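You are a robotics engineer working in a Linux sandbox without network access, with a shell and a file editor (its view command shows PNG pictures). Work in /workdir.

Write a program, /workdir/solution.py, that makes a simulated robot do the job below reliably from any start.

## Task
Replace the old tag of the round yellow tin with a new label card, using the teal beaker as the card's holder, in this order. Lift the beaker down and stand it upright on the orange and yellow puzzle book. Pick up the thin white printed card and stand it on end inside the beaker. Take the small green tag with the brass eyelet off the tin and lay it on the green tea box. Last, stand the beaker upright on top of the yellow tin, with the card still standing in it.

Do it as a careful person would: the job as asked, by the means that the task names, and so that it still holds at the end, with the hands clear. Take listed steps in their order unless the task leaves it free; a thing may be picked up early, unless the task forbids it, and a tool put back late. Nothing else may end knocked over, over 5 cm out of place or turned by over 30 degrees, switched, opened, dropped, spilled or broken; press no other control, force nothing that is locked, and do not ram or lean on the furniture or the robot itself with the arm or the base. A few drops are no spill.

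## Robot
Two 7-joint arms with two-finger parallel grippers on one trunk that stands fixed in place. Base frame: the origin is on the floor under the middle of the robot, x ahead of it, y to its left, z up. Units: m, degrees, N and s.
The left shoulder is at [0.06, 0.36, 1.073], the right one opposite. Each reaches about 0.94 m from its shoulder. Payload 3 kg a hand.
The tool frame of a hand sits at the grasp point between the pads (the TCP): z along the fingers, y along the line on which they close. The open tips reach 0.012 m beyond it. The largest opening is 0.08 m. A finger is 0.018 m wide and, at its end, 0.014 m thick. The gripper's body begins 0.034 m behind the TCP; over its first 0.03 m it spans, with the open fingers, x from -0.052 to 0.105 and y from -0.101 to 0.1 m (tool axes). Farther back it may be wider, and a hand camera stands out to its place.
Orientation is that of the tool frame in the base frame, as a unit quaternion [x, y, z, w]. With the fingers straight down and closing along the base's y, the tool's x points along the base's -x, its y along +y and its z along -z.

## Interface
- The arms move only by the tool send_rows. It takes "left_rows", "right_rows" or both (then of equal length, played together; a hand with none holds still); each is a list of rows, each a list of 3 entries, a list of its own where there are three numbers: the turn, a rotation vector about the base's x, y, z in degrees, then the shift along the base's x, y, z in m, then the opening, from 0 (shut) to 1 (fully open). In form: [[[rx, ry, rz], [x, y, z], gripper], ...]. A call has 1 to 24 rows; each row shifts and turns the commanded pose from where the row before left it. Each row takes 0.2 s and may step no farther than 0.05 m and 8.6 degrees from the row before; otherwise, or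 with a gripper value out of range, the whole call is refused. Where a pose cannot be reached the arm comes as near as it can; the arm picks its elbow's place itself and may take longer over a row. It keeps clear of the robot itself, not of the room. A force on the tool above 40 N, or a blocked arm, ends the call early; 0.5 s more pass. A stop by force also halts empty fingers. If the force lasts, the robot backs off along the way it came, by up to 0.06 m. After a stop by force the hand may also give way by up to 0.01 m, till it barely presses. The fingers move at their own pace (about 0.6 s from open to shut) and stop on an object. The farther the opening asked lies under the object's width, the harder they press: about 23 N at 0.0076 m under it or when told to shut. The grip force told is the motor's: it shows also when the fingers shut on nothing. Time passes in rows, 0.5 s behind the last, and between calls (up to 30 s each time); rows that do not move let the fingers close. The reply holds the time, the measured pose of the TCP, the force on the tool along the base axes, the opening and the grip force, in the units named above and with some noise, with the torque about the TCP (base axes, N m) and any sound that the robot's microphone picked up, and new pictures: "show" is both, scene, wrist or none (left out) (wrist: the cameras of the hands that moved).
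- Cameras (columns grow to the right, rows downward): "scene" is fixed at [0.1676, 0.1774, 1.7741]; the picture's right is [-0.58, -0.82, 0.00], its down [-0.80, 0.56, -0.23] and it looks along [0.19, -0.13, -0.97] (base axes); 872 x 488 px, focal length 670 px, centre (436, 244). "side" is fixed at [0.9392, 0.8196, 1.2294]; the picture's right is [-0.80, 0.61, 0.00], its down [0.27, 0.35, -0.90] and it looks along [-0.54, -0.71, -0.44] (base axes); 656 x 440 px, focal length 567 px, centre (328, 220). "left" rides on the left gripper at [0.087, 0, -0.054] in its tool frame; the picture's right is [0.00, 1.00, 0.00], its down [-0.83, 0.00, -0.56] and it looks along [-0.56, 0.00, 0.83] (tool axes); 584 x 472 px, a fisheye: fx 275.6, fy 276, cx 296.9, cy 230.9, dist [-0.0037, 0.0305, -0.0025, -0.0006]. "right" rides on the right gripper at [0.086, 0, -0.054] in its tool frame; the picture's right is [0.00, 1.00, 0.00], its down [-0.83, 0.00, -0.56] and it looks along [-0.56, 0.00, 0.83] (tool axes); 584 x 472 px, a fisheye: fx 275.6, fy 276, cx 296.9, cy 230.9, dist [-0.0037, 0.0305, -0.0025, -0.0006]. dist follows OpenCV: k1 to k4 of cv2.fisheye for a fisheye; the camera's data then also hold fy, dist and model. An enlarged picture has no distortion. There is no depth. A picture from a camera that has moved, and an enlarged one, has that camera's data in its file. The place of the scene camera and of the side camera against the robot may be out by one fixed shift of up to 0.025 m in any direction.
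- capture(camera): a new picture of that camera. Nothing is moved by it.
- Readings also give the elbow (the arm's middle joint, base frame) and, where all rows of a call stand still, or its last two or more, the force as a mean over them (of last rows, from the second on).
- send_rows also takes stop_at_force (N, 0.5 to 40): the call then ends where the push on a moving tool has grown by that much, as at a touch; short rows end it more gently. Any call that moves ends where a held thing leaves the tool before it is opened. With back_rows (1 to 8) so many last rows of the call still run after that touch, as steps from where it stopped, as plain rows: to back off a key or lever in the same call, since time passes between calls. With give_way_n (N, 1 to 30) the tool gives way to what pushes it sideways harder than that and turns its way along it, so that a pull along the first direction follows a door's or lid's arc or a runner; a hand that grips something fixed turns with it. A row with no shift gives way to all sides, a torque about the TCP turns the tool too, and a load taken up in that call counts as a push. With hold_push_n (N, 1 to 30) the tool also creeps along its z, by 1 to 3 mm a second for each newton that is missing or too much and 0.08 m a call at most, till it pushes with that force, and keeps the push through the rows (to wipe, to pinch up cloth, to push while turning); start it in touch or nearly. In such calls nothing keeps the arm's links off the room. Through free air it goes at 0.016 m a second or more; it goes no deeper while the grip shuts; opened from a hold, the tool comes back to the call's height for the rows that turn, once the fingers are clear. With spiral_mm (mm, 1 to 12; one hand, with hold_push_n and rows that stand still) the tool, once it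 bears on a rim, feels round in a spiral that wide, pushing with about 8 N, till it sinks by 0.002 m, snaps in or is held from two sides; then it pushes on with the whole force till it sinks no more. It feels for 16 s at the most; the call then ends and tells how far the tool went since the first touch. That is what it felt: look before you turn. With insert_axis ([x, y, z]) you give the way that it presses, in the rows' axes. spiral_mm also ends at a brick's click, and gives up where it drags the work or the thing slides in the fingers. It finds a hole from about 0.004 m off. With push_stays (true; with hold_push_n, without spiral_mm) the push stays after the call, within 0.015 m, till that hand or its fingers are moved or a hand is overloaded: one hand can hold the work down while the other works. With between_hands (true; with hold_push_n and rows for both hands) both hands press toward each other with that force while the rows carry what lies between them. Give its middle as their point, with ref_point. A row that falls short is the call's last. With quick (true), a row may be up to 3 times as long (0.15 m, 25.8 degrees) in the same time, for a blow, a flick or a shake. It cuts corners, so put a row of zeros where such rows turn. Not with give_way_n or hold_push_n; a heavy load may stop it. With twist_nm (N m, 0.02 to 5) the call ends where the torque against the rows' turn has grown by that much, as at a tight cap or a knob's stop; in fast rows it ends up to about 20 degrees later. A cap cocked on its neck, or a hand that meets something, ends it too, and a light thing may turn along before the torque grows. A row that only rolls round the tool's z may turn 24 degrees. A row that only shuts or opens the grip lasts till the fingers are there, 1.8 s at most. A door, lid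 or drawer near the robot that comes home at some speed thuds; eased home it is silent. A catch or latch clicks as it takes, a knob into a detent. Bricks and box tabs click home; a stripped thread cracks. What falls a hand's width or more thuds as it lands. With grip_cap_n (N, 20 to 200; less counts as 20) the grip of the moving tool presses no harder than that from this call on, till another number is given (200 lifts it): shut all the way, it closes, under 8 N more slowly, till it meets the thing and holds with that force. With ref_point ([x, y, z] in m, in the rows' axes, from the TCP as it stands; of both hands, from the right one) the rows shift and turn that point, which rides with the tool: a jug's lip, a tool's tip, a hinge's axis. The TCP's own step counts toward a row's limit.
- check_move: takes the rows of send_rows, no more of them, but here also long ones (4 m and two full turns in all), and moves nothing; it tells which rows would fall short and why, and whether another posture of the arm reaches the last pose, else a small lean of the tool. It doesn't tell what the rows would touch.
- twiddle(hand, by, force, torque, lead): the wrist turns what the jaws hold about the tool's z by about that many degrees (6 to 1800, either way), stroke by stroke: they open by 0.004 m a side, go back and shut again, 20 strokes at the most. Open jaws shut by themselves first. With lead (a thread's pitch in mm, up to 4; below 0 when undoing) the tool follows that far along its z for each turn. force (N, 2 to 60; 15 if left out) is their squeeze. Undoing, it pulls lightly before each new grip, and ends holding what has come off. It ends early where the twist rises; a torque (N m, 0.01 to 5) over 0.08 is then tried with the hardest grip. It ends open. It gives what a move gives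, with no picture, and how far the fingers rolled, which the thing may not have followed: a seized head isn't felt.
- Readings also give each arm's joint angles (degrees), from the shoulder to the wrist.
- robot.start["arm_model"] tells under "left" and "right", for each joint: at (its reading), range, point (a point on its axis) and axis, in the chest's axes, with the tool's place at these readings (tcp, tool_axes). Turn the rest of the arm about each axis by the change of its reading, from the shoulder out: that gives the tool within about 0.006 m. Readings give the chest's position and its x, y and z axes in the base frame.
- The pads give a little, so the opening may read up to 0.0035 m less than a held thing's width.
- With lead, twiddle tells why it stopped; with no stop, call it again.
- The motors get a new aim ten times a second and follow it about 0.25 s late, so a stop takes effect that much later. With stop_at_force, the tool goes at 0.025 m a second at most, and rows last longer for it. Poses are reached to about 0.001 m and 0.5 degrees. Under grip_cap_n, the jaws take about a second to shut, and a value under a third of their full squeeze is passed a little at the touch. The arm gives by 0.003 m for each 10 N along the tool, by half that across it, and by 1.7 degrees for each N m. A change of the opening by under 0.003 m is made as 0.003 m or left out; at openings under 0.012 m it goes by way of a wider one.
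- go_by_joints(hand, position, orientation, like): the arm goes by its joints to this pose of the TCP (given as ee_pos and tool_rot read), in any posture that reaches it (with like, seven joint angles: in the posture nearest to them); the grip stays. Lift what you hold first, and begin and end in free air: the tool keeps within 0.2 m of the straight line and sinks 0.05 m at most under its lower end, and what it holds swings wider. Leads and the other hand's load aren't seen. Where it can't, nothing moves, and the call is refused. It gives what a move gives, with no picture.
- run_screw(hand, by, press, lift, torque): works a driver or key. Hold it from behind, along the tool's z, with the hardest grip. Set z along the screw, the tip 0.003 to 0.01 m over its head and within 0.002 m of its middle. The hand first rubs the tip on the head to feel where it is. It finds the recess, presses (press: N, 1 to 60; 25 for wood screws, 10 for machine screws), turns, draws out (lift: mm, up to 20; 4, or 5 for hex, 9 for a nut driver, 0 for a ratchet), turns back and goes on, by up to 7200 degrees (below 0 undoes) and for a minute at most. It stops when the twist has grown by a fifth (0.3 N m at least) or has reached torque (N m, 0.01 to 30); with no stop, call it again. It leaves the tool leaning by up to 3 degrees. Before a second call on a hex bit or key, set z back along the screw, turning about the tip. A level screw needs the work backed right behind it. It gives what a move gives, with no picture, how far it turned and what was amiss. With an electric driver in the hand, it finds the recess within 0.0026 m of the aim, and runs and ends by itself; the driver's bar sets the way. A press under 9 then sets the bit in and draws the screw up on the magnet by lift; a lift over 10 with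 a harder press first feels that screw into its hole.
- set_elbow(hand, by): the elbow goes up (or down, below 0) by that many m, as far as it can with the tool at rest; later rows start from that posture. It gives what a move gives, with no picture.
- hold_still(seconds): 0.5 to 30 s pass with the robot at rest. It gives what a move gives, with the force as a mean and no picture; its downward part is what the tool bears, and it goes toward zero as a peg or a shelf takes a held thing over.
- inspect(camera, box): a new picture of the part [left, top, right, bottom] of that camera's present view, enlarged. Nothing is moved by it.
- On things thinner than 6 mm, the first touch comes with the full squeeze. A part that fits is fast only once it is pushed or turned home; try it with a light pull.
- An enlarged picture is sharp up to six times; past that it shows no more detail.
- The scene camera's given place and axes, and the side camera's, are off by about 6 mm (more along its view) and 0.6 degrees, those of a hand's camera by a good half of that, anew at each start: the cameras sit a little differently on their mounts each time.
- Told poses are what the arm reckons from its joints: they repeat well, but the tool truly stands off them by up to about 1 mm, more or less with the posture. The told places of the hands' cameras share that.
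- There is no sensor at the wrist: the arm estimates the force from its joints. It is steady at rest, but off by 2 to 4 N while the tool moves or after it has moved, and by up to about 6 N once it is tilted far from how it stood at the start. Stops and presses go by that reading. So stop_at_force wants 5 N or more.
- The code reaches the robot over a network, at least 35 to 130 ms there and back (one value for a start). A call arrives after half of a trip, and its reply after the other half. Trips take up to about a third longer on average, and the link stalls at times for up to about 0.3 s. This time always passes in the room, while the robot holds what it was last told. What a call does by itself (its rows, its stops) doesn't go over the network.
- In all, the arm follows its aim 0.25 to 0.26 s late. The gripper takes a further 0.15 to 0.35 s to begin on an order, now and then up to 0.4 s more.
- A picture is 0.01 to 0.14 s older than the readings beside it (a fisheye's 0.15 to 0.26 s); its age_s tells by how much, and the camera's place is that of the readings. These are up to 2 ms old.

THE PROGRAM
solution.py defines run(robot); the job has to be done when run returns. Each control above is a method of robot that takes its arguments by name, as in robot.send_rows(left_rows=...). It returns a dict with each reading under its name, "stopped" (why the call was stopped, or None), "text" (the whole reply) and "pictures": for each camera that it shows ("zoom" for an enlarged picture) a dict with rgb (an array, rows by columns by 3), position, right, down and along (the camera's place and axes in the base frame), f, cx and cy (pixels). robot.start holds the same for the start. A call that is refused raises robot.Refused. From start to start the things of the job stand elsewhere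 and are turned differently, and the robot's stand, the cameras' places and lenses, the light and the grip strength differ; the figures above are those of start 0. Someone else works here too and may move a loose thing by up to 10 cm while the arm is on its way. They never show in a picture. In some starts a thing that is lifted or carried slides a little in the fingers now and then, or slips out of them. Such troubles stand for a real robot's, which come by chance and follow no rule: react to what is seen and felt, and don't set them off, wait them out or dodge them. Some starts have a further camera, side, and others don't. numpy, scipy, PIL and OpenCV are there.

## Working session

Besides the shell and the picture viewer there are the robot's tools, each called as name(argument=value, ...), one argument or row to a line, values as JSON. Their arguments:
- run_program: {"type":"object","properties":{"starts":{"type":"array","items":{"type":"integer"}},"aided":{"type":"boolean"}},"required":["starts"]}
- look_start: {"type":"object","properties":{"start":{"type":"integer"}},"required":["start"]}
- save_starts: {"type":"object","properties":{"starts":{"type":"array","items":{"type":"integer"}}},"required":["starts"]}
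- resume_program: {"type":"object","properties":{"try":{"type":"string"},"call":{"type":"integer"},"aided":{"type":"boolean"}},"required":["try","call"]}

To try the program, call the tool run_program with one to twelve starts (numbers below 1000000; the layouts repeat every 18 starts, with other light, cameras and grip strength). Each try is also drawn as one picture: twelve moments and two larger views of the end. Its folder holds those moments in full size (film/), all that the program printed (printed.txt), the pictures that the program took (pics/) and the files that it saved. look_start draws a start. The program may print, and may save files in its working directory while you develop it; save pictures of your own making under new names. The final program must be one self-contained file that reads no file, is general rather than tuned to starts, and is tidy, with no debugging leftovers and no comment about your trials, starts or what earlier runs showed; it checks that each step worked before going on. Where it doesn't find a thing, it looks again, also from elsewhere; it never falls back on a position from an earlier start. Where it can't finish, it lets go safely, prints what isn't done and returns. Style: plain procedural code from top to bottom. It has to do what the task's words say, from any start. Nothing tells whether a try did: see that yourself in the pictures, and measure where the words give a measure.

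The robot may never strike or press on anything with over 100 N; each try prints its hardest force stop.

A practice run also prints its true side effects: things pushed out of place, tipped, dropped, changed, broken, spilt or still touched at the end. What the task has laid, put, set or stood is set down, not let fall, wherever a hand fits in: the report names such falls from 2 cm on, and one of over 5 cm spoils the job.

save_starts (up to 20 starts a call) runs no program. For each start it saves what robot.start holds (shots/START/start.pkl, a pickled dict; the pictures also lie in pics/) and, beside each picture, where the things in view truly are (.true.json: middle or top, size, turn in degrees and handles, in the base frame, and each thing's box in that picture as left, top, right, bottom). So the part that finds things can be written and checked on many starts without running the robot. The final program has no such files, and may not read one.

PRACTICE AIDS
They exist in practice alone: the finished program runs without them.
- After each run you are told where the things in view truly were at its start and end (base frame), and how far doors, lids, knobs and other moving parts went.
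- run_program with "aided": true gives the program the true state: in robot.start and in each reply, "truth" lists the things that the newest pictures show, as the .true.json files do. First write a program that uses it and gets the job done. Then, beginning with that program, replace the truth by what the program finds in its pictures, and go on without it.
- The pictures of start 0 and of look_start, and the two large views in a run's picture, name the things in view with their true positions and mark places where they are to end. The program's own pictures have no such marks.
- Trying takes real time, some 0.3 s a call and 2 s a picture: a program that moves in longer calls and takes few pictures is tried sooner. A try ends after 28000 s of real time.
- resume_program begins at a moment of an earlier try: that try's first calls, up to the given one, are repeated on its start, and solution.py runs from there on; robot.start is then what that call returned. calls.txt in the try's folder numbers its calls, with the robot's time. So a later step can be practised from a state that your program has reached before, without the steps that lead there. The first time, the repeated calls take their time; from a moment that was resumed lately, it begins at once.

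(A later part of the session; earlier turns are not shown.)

```bash
cd /workdir && cat src/p2_move.py
```

```text
def height_map(skip=None):
    """The clutter, with the things of the job where they were last seen."""
    heights = state["clutter"].copy()
    for name, pose in state["places"].items():
        corners = corners_of(name, pose)
        under = footprint(corners)
        if name != skip:
            heights[under] = np.maximum(heights[under], corners[:, 2].max())
    return heights


def hand_points(opening=None):
    """Points on the underside of the hand in tool axes; with the fingers, if their opening is given."""
    body = np.mgrid[-0.05:0.051:0.02, -0.1:0.101:0.02, -0.064:-0.033:0.03].reshape(3, -1).T
    camera = np.mgrid[0.065:0.106:0.02, -0.04:0.041:0.02, -0.084:-0.033:0.05].reshape(3, -1).T
    parts = [body, camera, lathe((0.055, -0.1), (0.06, -0.16), (0.06, -0.22))[::4]]
    if opening is not None:
        parts.append([[x, side * (opening / 2 + y), z] for x in (-0.009, 0.009) for side in (-1, 1)
                      for y, z in ((0, 0.011), (0.014, 0.011), (0.027, -0.022))])
    return np.vstack(parts)


def free_space(skip):
    """For each voxel over the map, how far off the nearest thing is; below zero inside things."""
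    solid = state["table"] + 0.01 * np.arange(-4.5, 40) < height_map(skip)[..., None]
    return 0.01 * np.where(solid, 0.5 - ndimage.distance_transform_edt(solid), ndimage.distance_transform_edt(~solid) - 0.5)


def crowding(space, position, axes):
    """A cost that grows as the hand's body comes near to things, and is prohibitive where it would do more than graze them."""
    index = (hand_points() @ axes.T + position - np.r_[MAP_CORNER, state["table"] - 0.045]) / 0.01
    room = ndimage.map_coordinates(space, index.T, order=1, mode="nearest")
    return 120 * max(0.0, 0.025 - room.min()) + 400 * np.maximum(0.0, -room).sum() + 100 * (room.min() < -0.014)


# ---------------------------------------------------------------- moving

def hand_pose(hand):
    readings = state["readings"]
    return np.array(readings[hand + "_ee_pos"]), Rotation.from_quat(readings[hand + "_tool_rot"]).as_matrix()


def opening_of(hand):
    return state["readings"][hand + "_opening"]


def holds(hand):
    return bool(state["held"]) and state["held"]["hand"] == hand


def other(hand):
    return HANDS[hand == "left"]


def azimuth(hand, point):
    return heading(point - SHOULDER[hand])


def stretch(hand, *points):
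    """A cost for points that are awkwardly near to the shoulder or far from it."""
    return max(abs(apart(point, SHOULDER[hand]) - 0.58) for point in points)


def row(hand, start, goal, share=1.0):
    spin = Rotation.from_matrix(goal[1] @ start[1].T).as_rotvec(degrees=True)
    return [(spin * share).tolist(), ((goal[0] - start[0]) * share).tolist(), state["grip"][hand]]


def still(hand, count):
    return [[[0, 0, 0], [0, 0, 0], state["grip"][hand]]] * count


def rows_through(hand, poses, step):
    rows = []
    for start, goal in zip([hand_pose(hand)] + poses, poses):
        spin, shift, _ = row(hand, start, goal)
        count = int(np.ceil(max(np.linalg.norm(shift) / step, np.linalg.norm(spin) / 7, 0.5)))
        rows += [row(hand, start, goal, 1 / count)] * count
    return rows


def play(rows, **options):
    """Send each hand's rows; returns the last reply. Any stop but a touch that was asked for is trouble."""
    length = max(len(each) for each in rows.values())
    rows = {hand: each + still(hand, length - len(each)) for hand, each in rows.items()}
    for first in range(0, length, 24):
        reply = state["robot"].send_rows(**{hand + "_rows": each[first:first + 24] for hand, each in rows.items()}, **options)
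        state["readings"].update(reply)
        stopped, held = reply["stopped"] or "", state["held"]
        if held and ("left the tool" in stopped or opening_of(held["hand"]) < held["width"] - 0.006):
            lose_grip()
        if "stop_at_force" in options and "force" in stopped:
            break
        if stopped:
            raise Trouble(stopped)
    return reply


def move(hand, position, axes=None, step=0.035, feel=None):
    """A straight move. With feel (N) it ends at a touch, and tells whether there was one."""
    goal = position, hand_pose(hand)[1] if axes is None else axes
    options = {"stop_at_force": feel} if feel else {}
    for _ in range(2):
        if play({hand: rows_through(hand, [goal], step)}, **options)["stopped"]:
            return True
        if is_at(hand, goal):
            return False
    raise Trouble(f"the {hand} hand cannot reach {np.round(position, 3)}")


def is_at(hand, pose):
    spin, shift, _ = row(hand, hand_pose(hand), pose)
    return np.linalg.norm(shift) < 0.005 and np.linalg.norm(spin) < 2.5


def shift_hand(hand, by, **options):
    return move(hand, hand_pose(hand)[0] + by, **options)


def route(hand, position, axes, bow):
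    """A way to a pose that passes above everything, bowed sideways by so much; a load stays as low as it can.

    Returns a cost, which is low for a low way over the bare table, and the positions and axes.
    """
    start, start_axes = hand_pose(hand)
    points = hand_points(opening_of(hand))
    if holds(hand):
        points = np.vstack([points, corners_of(state["held"]["name"], state["held"])])
    spin = Rotation.from_matrix(axes @ start_axes.T).as_rotvec()
    count = int(max(apart(start, position) / 0.013, np.degrees(np.linalg.norm(spin)) / 3.3) / 2 + 1) * 2
    shares = np.linspace(0, 1, count + 1)[:, None]
    spots = start + shares * (position - start) + bow * np.sin(np.pi * shares) * np.cross(UP, position - start)
    turns = Rotation.from_rotvec(shares * spin).as_matrix() @ start_axes
    heights = ndimage.maximum_filter(height_map(), 3)
    swept = points @ turns.transpose(0, 2, 1) + (spots * [1, 1, 0])[:, None]
    levels = ndimage.maximum_filter1d((heights[cells(swept)] - swept[..., 2]).max(axis=1), 5) + 0.025
    if not holds(hand):
        levels = np.maximum(levels, spots[:, 2])
    levels[[0, -1]] = np.maximum(levels[[0, -1]], spots[[0, -1], 2])
    spots[:, 2] = (levels - 0.012 * count * abs(shares - shares.T)).max(axis=1)
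    below = ndimage.maximum_filter(np.minimum(heights, state["table"] + 0.04), 5)
    brink = ~ndimage.binary_erosion(state["table top"], iterations=8)
    return (spots[:, 2] + (below + 0.2 * brink)[cells(spots)]).mean() + 0.03 * abs(bow), spots, turns


def travel(hand, position, axes):
    bows = np.linspace(-0.24, 0.24, 13) if holds(hand) else [0.0]
    _, spots, turns = min((route(hand, position, axes, bow) for bow in bows), key=lambda way: way[0])
    if spots[0, 2] > hand_pose(hand)[0][2] + 0.002:
        move(hand, spots[0])
    play({hand: rows_through(hand, list(zip(spots[2::2], turns[2::2])), 0.04)})
    for goal in (spots[-1], position):
        if not is_at(hand, (goal, axes)):
            move(hand, goal, axes)


def reachable(hand, poses):
    path = [hand_pose(hand)] + poses
    try:
        reply = state["robot"].check_move(**{hand + "_rows": [row(hand, a, b) for a, b in zip(path, path[1:])]})
    except state["robot"].Refused:
        return False
    return "every row is in reach" in reply["text"]


def first_reachable(options, what):
    """Of plans with a cost, a hand and poses, the cheapest that the arm can follow."""
    for plan in sorted(options, key=lambda plan: plan["cost"])[:80]:
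        if plan["cost"] < 25 and reachable(plan["hand"], plan["poses"]):
            return plan
    raise Trouble(f"no hand can get at the {what}")


def park(*hands):
    """Raise each hand, and bring it out of the way in an easy posture."""
    for hand in hands:
        position, axes = hand_pose(hand)
        if is_at(hand, (PARK[hand], DOWN)):
            continue
        if position[2] < 1.0:
            inward = max(0.0, apart(position, SHOULDER[hand]) - 0.7) * direction(azimuth(hand, position))
            play({hand: rows_through(hand, [(np.r_[position[:2] - inward[:2], 1.02], axes)], 0.04)})
        try:
            state["readings"].update(state["robot"].go_by_joints(
                hand=hand, position=PARK[hand].tolist(), orientation=[0, 1, 0, 0], like=EASY_POSTURE[hand]))
        except state["robot"].Refused:
            move(hand, PARK[hand], DOWN)


def set_grip(hand, opening):
    """Returns how far the fingers stand apart afterwards."""
    state["grip"][hand] = opening / 0.08
    play({hand: still(hand, 1)})
    return opening_of(hand)


def in_hand(hand, pose, position, axes):
    """A thing's pose in tool axes, if the hand takes it at this position."""
    return {"hand": hand, "axes": axes.T @ pose["axes"], "middle": (pose["middle"] - position) @ axes}


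def take_hold(hand, name):
    held = in_hand(hand, state["places"].pop(name), *hand_pose(hand))
    state["held"] = {**held, "name": name, "from": hand_pose(hand), "width": opening_of(hand)}


def let_go(opening):
    held, state["held"] = state["held"], None
    position, axes = hand_pose(held["hand"])
    state["places"][held["name"]] = {"axes": axes @ held["axes"], "middle": position + axes @ held["middle"]}
    state["fallen"].discard(held["name"])
    set_grip(held["hand"], opening)


def lose_grip():
    name, state["held"] = state["held"]["name"], None
    state["fallen"].add(name)
    raise Trouble(f"the {name} slipped out of the fingers")


def lower_till_touch(hand, position, axes, slack, step):
    """Set the load down where the hand would be at this position; tells whether it met something there.

    The load may have slid down in the fingers by up to slack.
    """
    move(hand, position + (slack + 0.003) * UP, axes)
    last = np.inf
    while move(hand, position - 0.01 * UP, axes, step=step, feel=6):
        height = hand_pose(hand)[0][2] - position[2]
        if height < 0.003 or last - height < 0.0015:
            return height < slack
        last = height
    return False


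# ---------------------------------------------------------------- looking

def look(hand):
    view = develop(raw_view(play({hand: still(hand, 3)}, show="wrist"), hand))
    if holds(hand):
        hidden = silhouette(view, corners_of(state["held"]["name"], state["held"]) @ view["tool"].T + view["tcp"])
        view["colours"]["free"] *= ~ndimage.maximum_filter(hidden, 13)
    return view


def around(middle, reach, height):
    return np.array([middle - [reach, reach, height], middle + [reach, reach, height]])


def locate(name, views, level=None):
    """Find a thing again in close views, near where it was last seen; tells whether it has stayed there.

    Where the level of its middle is known, only its place on that level is looked for.
    """
    last = place_of(name)
    if name == "tag" and lies_on_tea_box(0.06):
        locate("tea box", views)
        find_tag_on_tea_box(views, 0.6)
    else:
        model = "tea box top" if name == "tea box" else name
        turns = ([np.eye(3)] if upright(last) else LYING) if name == "beaker" else None
        box = around(last["middle"], 0.12, 0.02) if level is None else around(np.r_[last["middle"][:2], level], 0.12, 0.0)
        pose = search(model, views[-1:], box, turns)
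        if not pose or pose["score"] < 0.45:
            raise Trouble(f"the {name} is not where it was")
        if len(views) > 1 and likeness(model, views[:1], pose["axes"], pose["middle"][None], 0.005)[0] > 0.45:
            pose = fit(model, views, pose["axes"], pose["middle"], level is not None)
        state["places"][name] = pose
    return apart(place_of(name)["middle"], last["middle"]) < 0.02


def locate_beaker(views):
    """As locate; a beaker on the book or the tin mirrors their colour, so its level is taken from them."""
    levels = [top_of(support)[2] + 0.0495 for support in FOOTING if stands_on(support, 0.06)]
    return locate("beaker", views, levels[0] if levels else None)


def survey_views(round_number):
    """Pictures of the whole table from high up, from new places each round."""
    aside = 0.05 * np.array([(0, 0, 0), (1, 1, 0), (-1, -1, 0)][round_number % 3])
    views = []
    park(*HANDS)
    state["grip"] = {hand: 1.0 for hand in HANDS}
    for stop in SURVEY:
        play({hand: rows_through(hand, [(position + aside, pointing(0, tilt))], 0.04) for hand, (position, tilt) in stop.items()})
        reply = play({hand: still(hand, 3) for hand in HANDS}, show="wrist")
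        views += [raw_view(reply, hand) for hand in HANDS]
    park(*HANDS)
    return views


def slab(low, high):
    """The part of the workspace between two heights."""
    return np.array([[*WORKSPACE[0, :2], low], [*WORKSPACE[1, :2], high]])


def calibrate(views):
    """Learn the hand cameras' true places and colours, and the table's height, from the survey's pictures."""
    def learn(turns):
        for hand in HANDS:
            own = [view for view in views if view["hand"] == hand]
            own[0]["axes"] = turns[hand].T @ own[0]["told axes"]
            state["cameras"][hand] = {"turn": turns[hand], "shift": camera_shift(own), "cast": colour_cast(own)}
        for view in views:
            develop(view)

    learn({hand: np.eye(3) for hand in HANDS})
    book = search("book", views, WORKSPACE, TURNS["book"][::2])
    if not book or book["score"] < 0.4:
        raise Trouble("the book is not to be seen")
    card = search("card", views, slab(book["middle"][2], book["middle"][2] + 0.2))
    learn(camera_turns(views, {"book": book, "card": card} if card and card["score"] > 0.7 else {"book": book}))
    state["table"] = fit("book", views, book["axes"], book["middle"])["middle"][2] - ON_TABLE["book"]


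def survey(round_number):
    """Find all things of the job anew, and map what stands round them."""
    views = survey_views(round_number)
    if state["table"] is None:
        calibrate(views)
    views, table, places = [develop(view) for view in views], state["table"], {}

    def find(name, low, high, least, turns=None, taken=()):
        pose = search(name, views, slab(low, high), turns, [(places[each]["middle"], radius) for each, radius in taken if each in places])
        if pose and pose["score"] > max(least, places.get(name, {"score": 0})["score"]):
            places[name] = pose

    for name, height in ON_TABLE.items():
        find(name, table + height, table + height, 0.4, taken=[("book", 0.1)])
    find("beaker", table + 0.04, table + 0.14, 0.45, [np.eye(3)], [("tea box", 0.055)])
    find("beaker", table + 0.02, table + 0.05, 0.5, LYING, [("tea box", 0.06)])
    find("card", table - 0.005, table + 0.2, 0.8)
    find("tag", table - 0.005, table + 0.1, 0.6, taken=[("tea box", 0.065)])
    state["places"] = places
    if "tag" not in places and "tea box" in places:
        find_tag_on_tea_box(views, 0.4)
    clutter, state["table top"] = carve(views, table, places.get("book"))
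    for name, pose in places.items():
        corners = corners_of(name, pose)
        near = footprint(corners, 2 if name in ("book", "tea box", "beaker") else 1)
        clutter[near] = np.minimum(clutter[near], table if name != "card" else corners[:, 2].min())
        if name == "card" and pose["middle"][2] > table + 0.03:
            state["stand"] = corners
    if state["stand"] is not None:
        clutter[footprint(state["stand"])] = state["stand"][:, 2].min()
    state["clutter"] = clutter


def find_tag_on_tea_box(views, least):
    """Green on green, the tag shows by its eyelet alone."""
    eyelet = search("eyelet", views, around(top_of("tea box") + TAG_BASE * UP, 0.05, 0.0))
    state["places"].pop("tag", None)
    if eyelet and eyelet["score"] > least:
        state["places"]["tag"] = eyelet


def place_of(name):
    if name not in state["places"]:
        raise Trouble(f"the {name} is not to be seen")
    return state["places"][name]


def top_of(name):
    pose = place_of(name)
    return np.r_[pose["middle"][:2], corners_of(name, pose)[:, 2].max()]


def upright(pose):
    return lean(pose["axes"][:, 2]) < 12


def rests_on(name, height, support, within):
    """Is the thing's middle that high above the support's top, and within that distance of its middle?"""
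    if name not in state["places"] or support not in state["places"]:
        return False
    middle, top = place_of(name)["middle"], top_of(support)
    return abs(middle[2] - height - top[2]) < 0.015 and apart(middle, top) < within


def stands_on(support, within):
    return rests_on("beaker", 0.05, support, within) and upright(place_of("beaker"))


def lies_on_tea_box(within):
    return rests_on("tag", TAG_BASE, "tea box", within)
```

```bash
cd /workdir && cat src/p3_steps.py src/dbg.py sm.sh
```

```text
# ---------------------------------------------------------------- the beaker

def beaker_grasp(beaker, hand, swing, tilt, roll):
    """The hand's pose with the pads just under the rim and room left for the card, and the way out from there."""
    axis = beaker["axes"][:, 2]
    if upright(beaker):
        axes = pointing(azimuth(hand, beaker["middle"]) + swing, tilt)
        return beaker["middle"] + (0.037 if "card" in state["done"] else 0.033) * UP, axes, UP
    axes = Rotation.from_rotvec(roll * axis, degrees=True).as_matrix() @ pointing(heading(axis) + swing, tilt)
    return beaker["middle"] + 0.037 * axis - 0.007 * axes[:, 2], axes, -axes[:, 2]


def pose_to_stand_beaker(held, spot, swing):
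    """The hand's pose that has the held beaker upright with its foot on the spot."""
    axis = held["axes"][:, 2]
    axes = pointing(azimuth(held["hand"], spot) + swing, lean(axis * [1, 1, -1]) * -np.sign(axis[0]))
    axes = righting(axes @ axis) @ axes
    return spot + 0.05 * UP - axes @ held["middle"], axes


def plan_beaker_move(support):
    beaker, space = place_of("beaker"), free_space("beaker")
    if upright(beaker):
        ways = product(product((0, 30, -30, 60, -60, 90, -90), (20, 30, 8), [0]), [0])
    else:
        ways = [*product(product([0], (-45, -35), (0, 14, -14)), (0, 45, -45, 80, -80)),
                *product(product([180], (30, 20), (0, 14, -14)), (180, 135, -135, 100, -100))]
    options = []
    for (grip, swing), hand in product(ways, HANDS):
        grasp, axes, out = beaker_grasp(beaker, hand, *grip)
        goal, goal_axes = pose_to_stand_beaker(in_hand(hand, beaker, grasp, axes), top_of(support), swing)
        awkward = abs(grip[1] - 20) / 10 + abs(grip[0]) / 40 if upright(beaker) else (abs(grip[1] + 45) + 4 * abs(grip[2]) + abs(wrap(swing, 180))) / 100
        options.append({
            "hand": hand, "grip": grip, "swing": swing,
            "poses": [(grasp + 0.15 * out, axes), (grasp, axes), (goal + 0.05 * UP, goal_axes), (goal - 0.01 * UP, goal_axes)],
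            "cost": awkward + stretch(hand, grasp, goal) + crowding(space, goal, goal_axes)
            + max(crowding(space, grasp + back * out, axes) for back in (0, 0.03, 0.06))})
    return first_reachable(options, "beaker")


def pick_beaker(support):
    """Returns the plan for the move."""
    for _ in range(4):
        plan = plan_beaker_move(support)
        hand, views = plan["hand"], []
        park(other(hand))
        set_grip(hand, 0.08)
        for back, go in ((0.15, travel), (0.045, move)):
            grasp, axes, out = beaker_grasp(place_of("beaker"), hand, *plan["grip"])
            go(hand, grasp + back * out, axes)
            views.append(look(hand))
            if not locate_beaker(views):
                break
        else:
            break
    else:
        raise Trouble("the beaker does not stay where it is")
    grasp, axes, out = beaker_grasp(place_of("beaker"), hand, *plan["grip"])
    move(hand, grasp + 0.045 * out, axes)
    if move(hand, grasp, axes, step=0.005, feel=8):
        raise Trouble("the hand met something on its way to the beaker")
    if not 0.058 < set_grip(hand, 0) < 0.075:
        raise Trouble("the fingers did not close on the beaker")
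    take_hold(hand, "beaker")
    return plan


def stand_beaker_on(support):
    plan = pick_beaker(support)
    hand = plan["hand"]
    for _ in range(4):
        position, axes = pose_to_stand_beaker(state["held"], top_of(support), plan["swing"])
        travel(hand, position + 0.05 * UP, axes)
        if locate(support, [look(hand)]):
            position, axes = pose_to_stand_beaker(state["held"], top_of(support), plan["swing"])
            if lower_till_touch(hand, position, axes, 0.026, 0.002):
                break
    else:
        raise Trouble(f"the beaker found no footing on the {support}")
    let_go(0.08)
    shift_hand(hand, 0.14 * UP)
    if lean(-axes[:, 2]) > 35:
        move(hand, top_of("beaker") + 0.125 * UP, pointing(azimuth(hand, position), 20))
    view = look(hand)
    locate(support, [view], place_of(support)["middle"][2])
    locate_beaker([view])
    if not stands_on(support, FOOTING[support]):
        raise Trouble(f"the beaker does not stand well on the {support}")
    if "card" in state["done"] and card_top_edge([view], place_of("beaker"))["score"] < 1.2:
        state["done"].remove("card")
        raise Trouble("the card is not to be seen in the beaker")


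# ---------------------------------------------------------------- the card

def level_hand(along, side):
    """Tool axes with the fingers along a level direction, closing up and down."""
    return np.column_stack([np.cross(side * UP, along), side * UP, along])


def pinch_card_end(card, hand, axes, overhang):
    """Pinch the end that sticks out, draw the card further out, and take it again deep between the pads."""
    along = axes[:, 2]
    grasp = card["middle"] - 0.0465 * along + 0.0005 * UP
    draw = np.clip(0.0305 - overhang, 0.0, 0.018)
    move(hand, grasp - 0.025 * along, axes)
    if draw > 0.003:
        move(hand, grasp, axes, step=0.008)
        set_grip(hand, 0)
        move(hand, grasp + 0.002 * UP, axes)
        move(hand, grasp + 0.002 * UP - draw * along, axes, step=0.006)
        grasp, card["middle"] = grasp - draw * along, card["middle"] - draw * along
        move(hand, grasp, axes)
        set_grip(hand, 0.02)
    move(hand, grasp + 0.018 * along, axes, step=0.008)
    set_grip(hand, 0)


def pick_card():
    for _ in range(4):
        card, space, rim = place_of("card"), free_space("card"), top_of("beaker")
        options = []
        for hand, end, side in product(HANDS, (1, -1), (1, -1)):
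            along = end * unit(card["axes"][:, 0] * [1, 1, 0])
            axes, grasp = level_hand(along, side), card["middle"] - 0.0465 * along
            above = pointing(azimuth(hand, card["middle"]))
            options.append({
                "hand": hand, "axes": axes, "above": above,
                "poses": [(card["middle"] + 0.15 * UP, above), (grasp - 0.03 * along + 0.17 * UP, axes),
                          (grasp - 0.03 * along, axes), (grasp, axes), (grasp + 0.12 * UP, axes),
                          (rim + 0.09 * UP, pointing(azimuth(hand, rim)))],
                "cost": Rotation.from_matrix(axes @ above.T).magnitude() + apart(rim, SHOULDER[hand])
                + crowding(space, grasp - 0.03 * along, axes)})
        plan = first_reachable(options, "card")
        hand = plan["hand"]
        park(other(hand))
        set_grip(hand, 0.02)
        travel(hand, card["middle"] + 0.15 * UP + 0.03 * direction(azimuth(hand, card["middle"])), plan["above"])
        far = look(hand)
        if not locate("card", [far]):
            continue
        card = place_of("card")
        along = unit(card["axes"][:, 0] * [1, 1, 0]) * np.sign(card["axes"][:, 0] @ plan["axes"][:, 2])
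        axes = level_hand(along, np.sign(plan["axes"][2, 1]))
        move(hand, card["middle"] - 0.0765 * along + 0.17 * UP, axes)
        move(hand, card["middle"] - 0.0765 * along + 0.04 * UP, axes)
        near = look(hand)
        card = fit("card", [far, near], card["axes"], card["middle"])
        if likeness("card", [near], card["axes"], card["middle"][None], 0.002)[0] > 0.5:
            break
        shift_hand(hand, 0.13 * UP)
    else:
        raise Trouble("the card does not stay where it is")
    state["places"]["card"] = card
    if state["card first"] is None or apart(card["middle"], state["card first"]) > 0.03:
        state["card first"] = card["middle"]
    pinch_card_end(card, hand, axes, 0.0125 + (state["card first"] - card["middle"]) @ along)
    take_hold(hand, "card")
    shift_hand(hand, 0.02 * UP, step=0.01)


def helper_pose(hand, rim):
    """From where this hand's camera sees the beaker's mouth and a card above it."""
    yaw = azimuth(hand, rim)
    return rim - 0.27 * direction(yaw) + 0.17 * UP, pointing(yaw, 25)


def put_card_in_beaker():
    pick_card()
    hand = state["held"]["hand"]
    helper = other(hand)
    for _ in range(5):
        rim = top_of("beaker")
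        axes = pointing(azimuth(hand, rim) + wrap(azimuth(helper, rim) + 90 - azimuth(hand, rim), 180))
        travel(hand, rim + 0.1 * UP, axes)
        if not locate_beaker([look(hand)]):
            park(helper)
            continue
        middle, rim = place_of("beaker")["middle"], top_of("beaker")
        travel(helper, *helper_pose(helper, rim))
        beside = look(helper)
        error = middle - fit("beaker", [beside], np.eye(3), middle, keep_level=True)["middle"]
        sight = unit(middle - beside["eye"])
        if np.linalg.norm(error) > 0.015:
            continue
        beside["eye"] = beside["eye"] + error - sight * (error @ sight)
        card = card_in_fingers(beside, *hand_pose(hand))
        if card["score"] < 0.78:
            lose_grip()
        axes = righting(-axes @ card["axes"][:, 2]) @ axes
        position = rim + (0.0425 - 0.073) * UP - axes @ card["middle"]
        move(hand, position + 0.083 * UP, axes)
        if not move(hand, position, axes, step=0.005, feel=5) or hand_pose(hand)[0][2] < position[2] + 0.015:
            break
    else:
        raise Trouble("the card does not go into the beaker")
    let_go(0.008)
    del state["places"]["card"]
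    shift_hand(hand, 0.04 * UP, step=0.01)
    shift_hand(hand, 0.1 * UP)
    view = look(hand)
    locate_beaker([view])
    if card_top_edge([view], place_of("beaker"))["score"] < 1.2:
        raise Trouble("the card is not to be seen in the beaker")


# ---------------------------------------------------------------- the tag

def pick_tag():
    for _ in range(4):
        space = free_space("tag")
        grasp, goal = place_of("tag")["middle"] + 0.0152 * UP, top_of("tea box") + 0.017 * UP
        options = []
        for hand, tilt, swing in product(HANDS, (0, 6, 11), range(-180, 180, 15)):
            axes, goal_axes = pointing(azimuth(hand, grasp) + swing, tilt), pointing(azimuth(hand, goal), tilt)
            options.append({
                "hand": hand, "axes": axes,
                "poses": [(grasp + 0.13 * UP, axes), (grasp, axes), (goal + 0.08 * UP, goal_axes), (goal - 0.01 * UP, goal_axes)],
                "cost": tilt / 10 + abs(swing) / 60 + crowding(space, grasp, axes) + stretch(hand, grasp, goal)})
        plan = first_reachable(options, "tag")
        hand, axes = plan["hand"], plan["axes"]
        park(other(hand))
        set_grip(hand, 0.032)
        travel(hand, grasp + 0.13 * UP, axes)
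        far = look(hand)
        if locate("tag", [far]):
            move(hand, place_of("tag")["middle"] + 0.05 * UP, axes)
            if locate("tag", [far, look(hand)]):
                break
    else:
        raise Trouble("the tag does not stay where it is")
    grasp = place_of("tag")["middle"] + 0.0152 * UP
    move(hand, grasp + 0.014 * UP, axes)
    if move(hand, grasp, axes, step=0.002, feel=6) and hand_pose(hand)[0][2] > grasp[2] + 0.004:
        raise Trouble("the hand met something on its way down to the tag")
    if not 0.008 < set_grip(hand, 0) < 0.018:
        raise Trouble("the fingers did not close on the eyelet")
    take_hold(hand, "tag")


def pose_to_lay_tag():
    """The hand's pose that has the held tag flat on the middle of the tea box, squared with it."""
    held, top = state["held"], top_of("tea box")
    axes = held["from"][1]
    axes = turn("z", azimuth(held["hand"], top) - heading(axes[:, 1]) + 90) @ axes
    axes = turn("z", wrap(heading(place_of("tea box")["axes"][:, 0]) - heading(axes @ held["axes"][:, 0]), 90)) @ axes
    return top + TAG_BASE * UP - axes @ held["middle"], axes


def lay_tag_on_tea_box():
    pick_tag()
    hand = state["held"]["hand"]
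    for _ in range(4):
        position, axes = pose_to_lay_tag()
        travel(hand, position + 0.05 * UP + 0.02 * direction(azimuth(hand, position)), axes)
        if locate("tea box", [look(hand)]) and lower_till_touch(hand, *pose_to_lay_tag(), 0.011, 0.0008):
            break
    else:
        raise Trouble("the tag found no footing on the tea box")
    shift_hand(hand, 0.0005 * UP)
    let_go(0.03)
    shift_hand(hand, 0.1 * UP)
    find_tag_on_tea_box([look(hand)], 0.6)
    if not lies_on_tea_box(0.02):
        raise Trouble("the tag does not lie on the tea box")


# ---------------------------------------------------------------- the job

def put_back():
    """Set the held thing down again where it was taken from."""
    held = state["held"]
    position, axes = held["from"]
    travel(held["hand"], position + 0.03 * UP, axes)
    lower_till_touch(held["hand"], position, axes, 0.026, 0.001)
    let_go(min(0.08, held["width"] + 0.018))


def back_off():
    """After trouble: put down what is held, and bring both hands out from among the things."""
    if state["held"]:
        put_back()
    for hand in HANDS:
        position, axes = hand_pose(hand)
        if position[2] < 0.95:
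            set_grip(hand, min(0.08, opening_of(hand) + 0.012))
            if abs(axes[2, 2]) < 0.5:
                shift_hand(hand, -0.035 * axes[:, 2])
            shift_hand(hand, 0.08 * UP)


def review():
    """Take back the steps that the survey shows to be undone."""
    done, places = state["done"], state["places"]
    if "card" in places:
        done -= {"card", "tin"}
    if "tag" in places and not lies_on_tea_box(0.03):
        done -= {"tag"}
    if "beaker" in places and not stands_on("tin", 0.03):
        done -= {"tin"}
    if "beaker" in places and "card" not in done and not stands_on("book", 0.06):
        done -= {"book", "tin"}


def run(robot):
    state.clear()
    state.update({
        "robot": robot, "readings": dict(robot.start), "grip": {hand: 1.0 for hand in HANDS}, "cameras": {},
        "table": None, "stand": None, "card first": None,
        "places": {}, "held": None, "fallen": set(), "done": set(),
    })
    done = state["done"]
    for round_number in range(ROUNDS):
        try:
            back_off()
            survey(round_number)
            review()
            if len(done) == len(STEPS):
                break
            for step in STEPS:
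                if step not in done:
                    if step == "card":
                        put_card_in_beaker()
                    elif step == "tag":
                        lay_tag_on_tea_box()
                    else:
                        stand_beaker_on(step)
                    done.add(step)
                    park(*HANDS)
        except Trouble as trouble:
            print("Trouble:", trouble)
    for step, words in STEPS.items():
        if step not in done:
            print("Not done:", words)


# ======== development only
import pickle as _pickle, time as _time, traceback as _tb, builtins as _b
_LOG=open('log.txt','w'); _VIEWS=[]; _T={}
_TN={'picnic beaker':'beaker','code card':'card','tarp tab with an open eyelet':'tag','mint tin':'tin','tea box':'tea box','puzzle book':'book'}
def _log(*a):
    _LOG.write(f"[{state.get('readings',{}).get('time_s',0):6.1f}] "+' '.join(str(x) for x in a)+'\n'); _LOG.flush()
def print(*a):
    _log('PRINT',*a); _b.print(*a)
def _f(x):
    if isinstance(x,dict) and 'middle' in x: return f"{np.round(x['middle'],4)} "+(f"yaw {heading(x['axes'][:,0]):.1f} lean {lean(x['axes'][:,2]):.1f}" if 'axes' in x else f"yaw {x.get('yaw')}")+f" s {x.get('score',0):.2f}"
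    if isinstance(x,dict) and 'cost' in x: return f"plan {x['hand']} cost {x['cost']:.2f} {x.get('grip','')} {x.get('swing','')} "+(f"z {np.round(x['axes'][:,2],2)} y {np.round(x['axes'][:,1],2)}" if 'axes' in x else '')
    if isinstance(x,np.ndarray) and x.shape==(3,3): return f"z{np.round(x[:,2],2)}y{np.round(x[:,1],2)}"
    if isinstance(x,np.ndarray) and x.size<=3: return str(np.round(x,4))
    if isinstance(x,(str,int,float,bool,type(None),np.bool_)): return str(x)
    return '.'
def _err(n,p):
    n={'eyelet':'tag','tea box top':'tea box'}.get(n,n)
    if n not in _T: return ''
    return f" TRUE err {np.round((p['middle']-np.array(_T[n]['centre'])+[0,0,.0053*(n=='tag')])*1000,1)}"
def _wrap(name):
    fn=globals()[name]
    def w(*a,**k):
        t=_time.time(); r=fn(*a,**k); extra=''
        if name in('move','travel','park'):
            h=a[0]; R=state['readings']; extra=f"at {np.round(hand_pose(h)[0],4)} q {np.round(R[h+'_joint angles']).astype(int).tolist()} F {R[h+'_wrist_force']} o {R[h+'_opening']}"
        if name=='locate': extra=_f(state['places'][a[0]])+_err(a[0],state['places'][a[0]])
        if name=='search' and r: extra=_err(a[0],r)
        if name=='survey': extra=f"table {state['table']:.4f} "+' | '.join(n+' '+_f(p) for n,p in state['places'].items()); _VIEWS.append({'survey':{k:state[k] for k in('places','clutter','table','table top','cameras')}})
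        _log(name,*[_f(x) for x in a],k or '','->',_f(r),extra,f"{_time.time()-t:.1f}s")
        return r
    globals()[name]=w
for _n in 'move travel park set_grip locate search survey first_reachable card_in_fingers card_top_edge lower_till_touch take_hold let_go'.split(): _wrap(_n)
_raw=raw_view
def raw_view(reply,hand):
    v=_raw(reply,hand); _VIEWS.append({**v,'t':reply['time_s'],'truth':dict(_T)}); _log('VIEW',len(_VIEWS)-1,hand); return v
class _Robot:
    def __init__(s,r): s.r=r; s.start=r.start; s.Refused=r.Refused; s.n=0
    def __getattr__(s,k):
        def call(**kw):
            rep=getattr(s.r,k)(**kw); s.n+=1
            for t in rep.get('truth') or []:
                if t['name'] in _TN: _T[_TN[t['name']]]=t
            if rep.get('stopped'): _log('STOP call',s.n,rep['stopped'][:110].replace('the force on the tool changed by as much as was asked; the commanded pose now','touch'))
            for l in rep['text'].split('\n'):
                if 'heard' in l: _log('SOUND',l)
            if k=='check_move' and 'every row' not in rep['text']: _log('check',rep['text'][:170].replace('\n',' '))
            return rep
        return call
_run=run
def run(robot):
    try: _run(_Robot(robot))
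    except Exception: _log(_tb.format_exc()); _b.print('CRASH',_tb.format_exc()[-300:])
    finally: _pickle.dump(_VIEWS,open('views.pkl','wb'))
#!/bin/bash
# short summary of runs: sm.sh 010
for d in $(ls -d /workdir/runs/$1_start* | sort -V); do echo "== $(basename $d)"; grep -E "PRINT|40 N|left the tool|SOUND|Traceback|Error|FORCED" $d/log.txt | cut -c1-170; done
```

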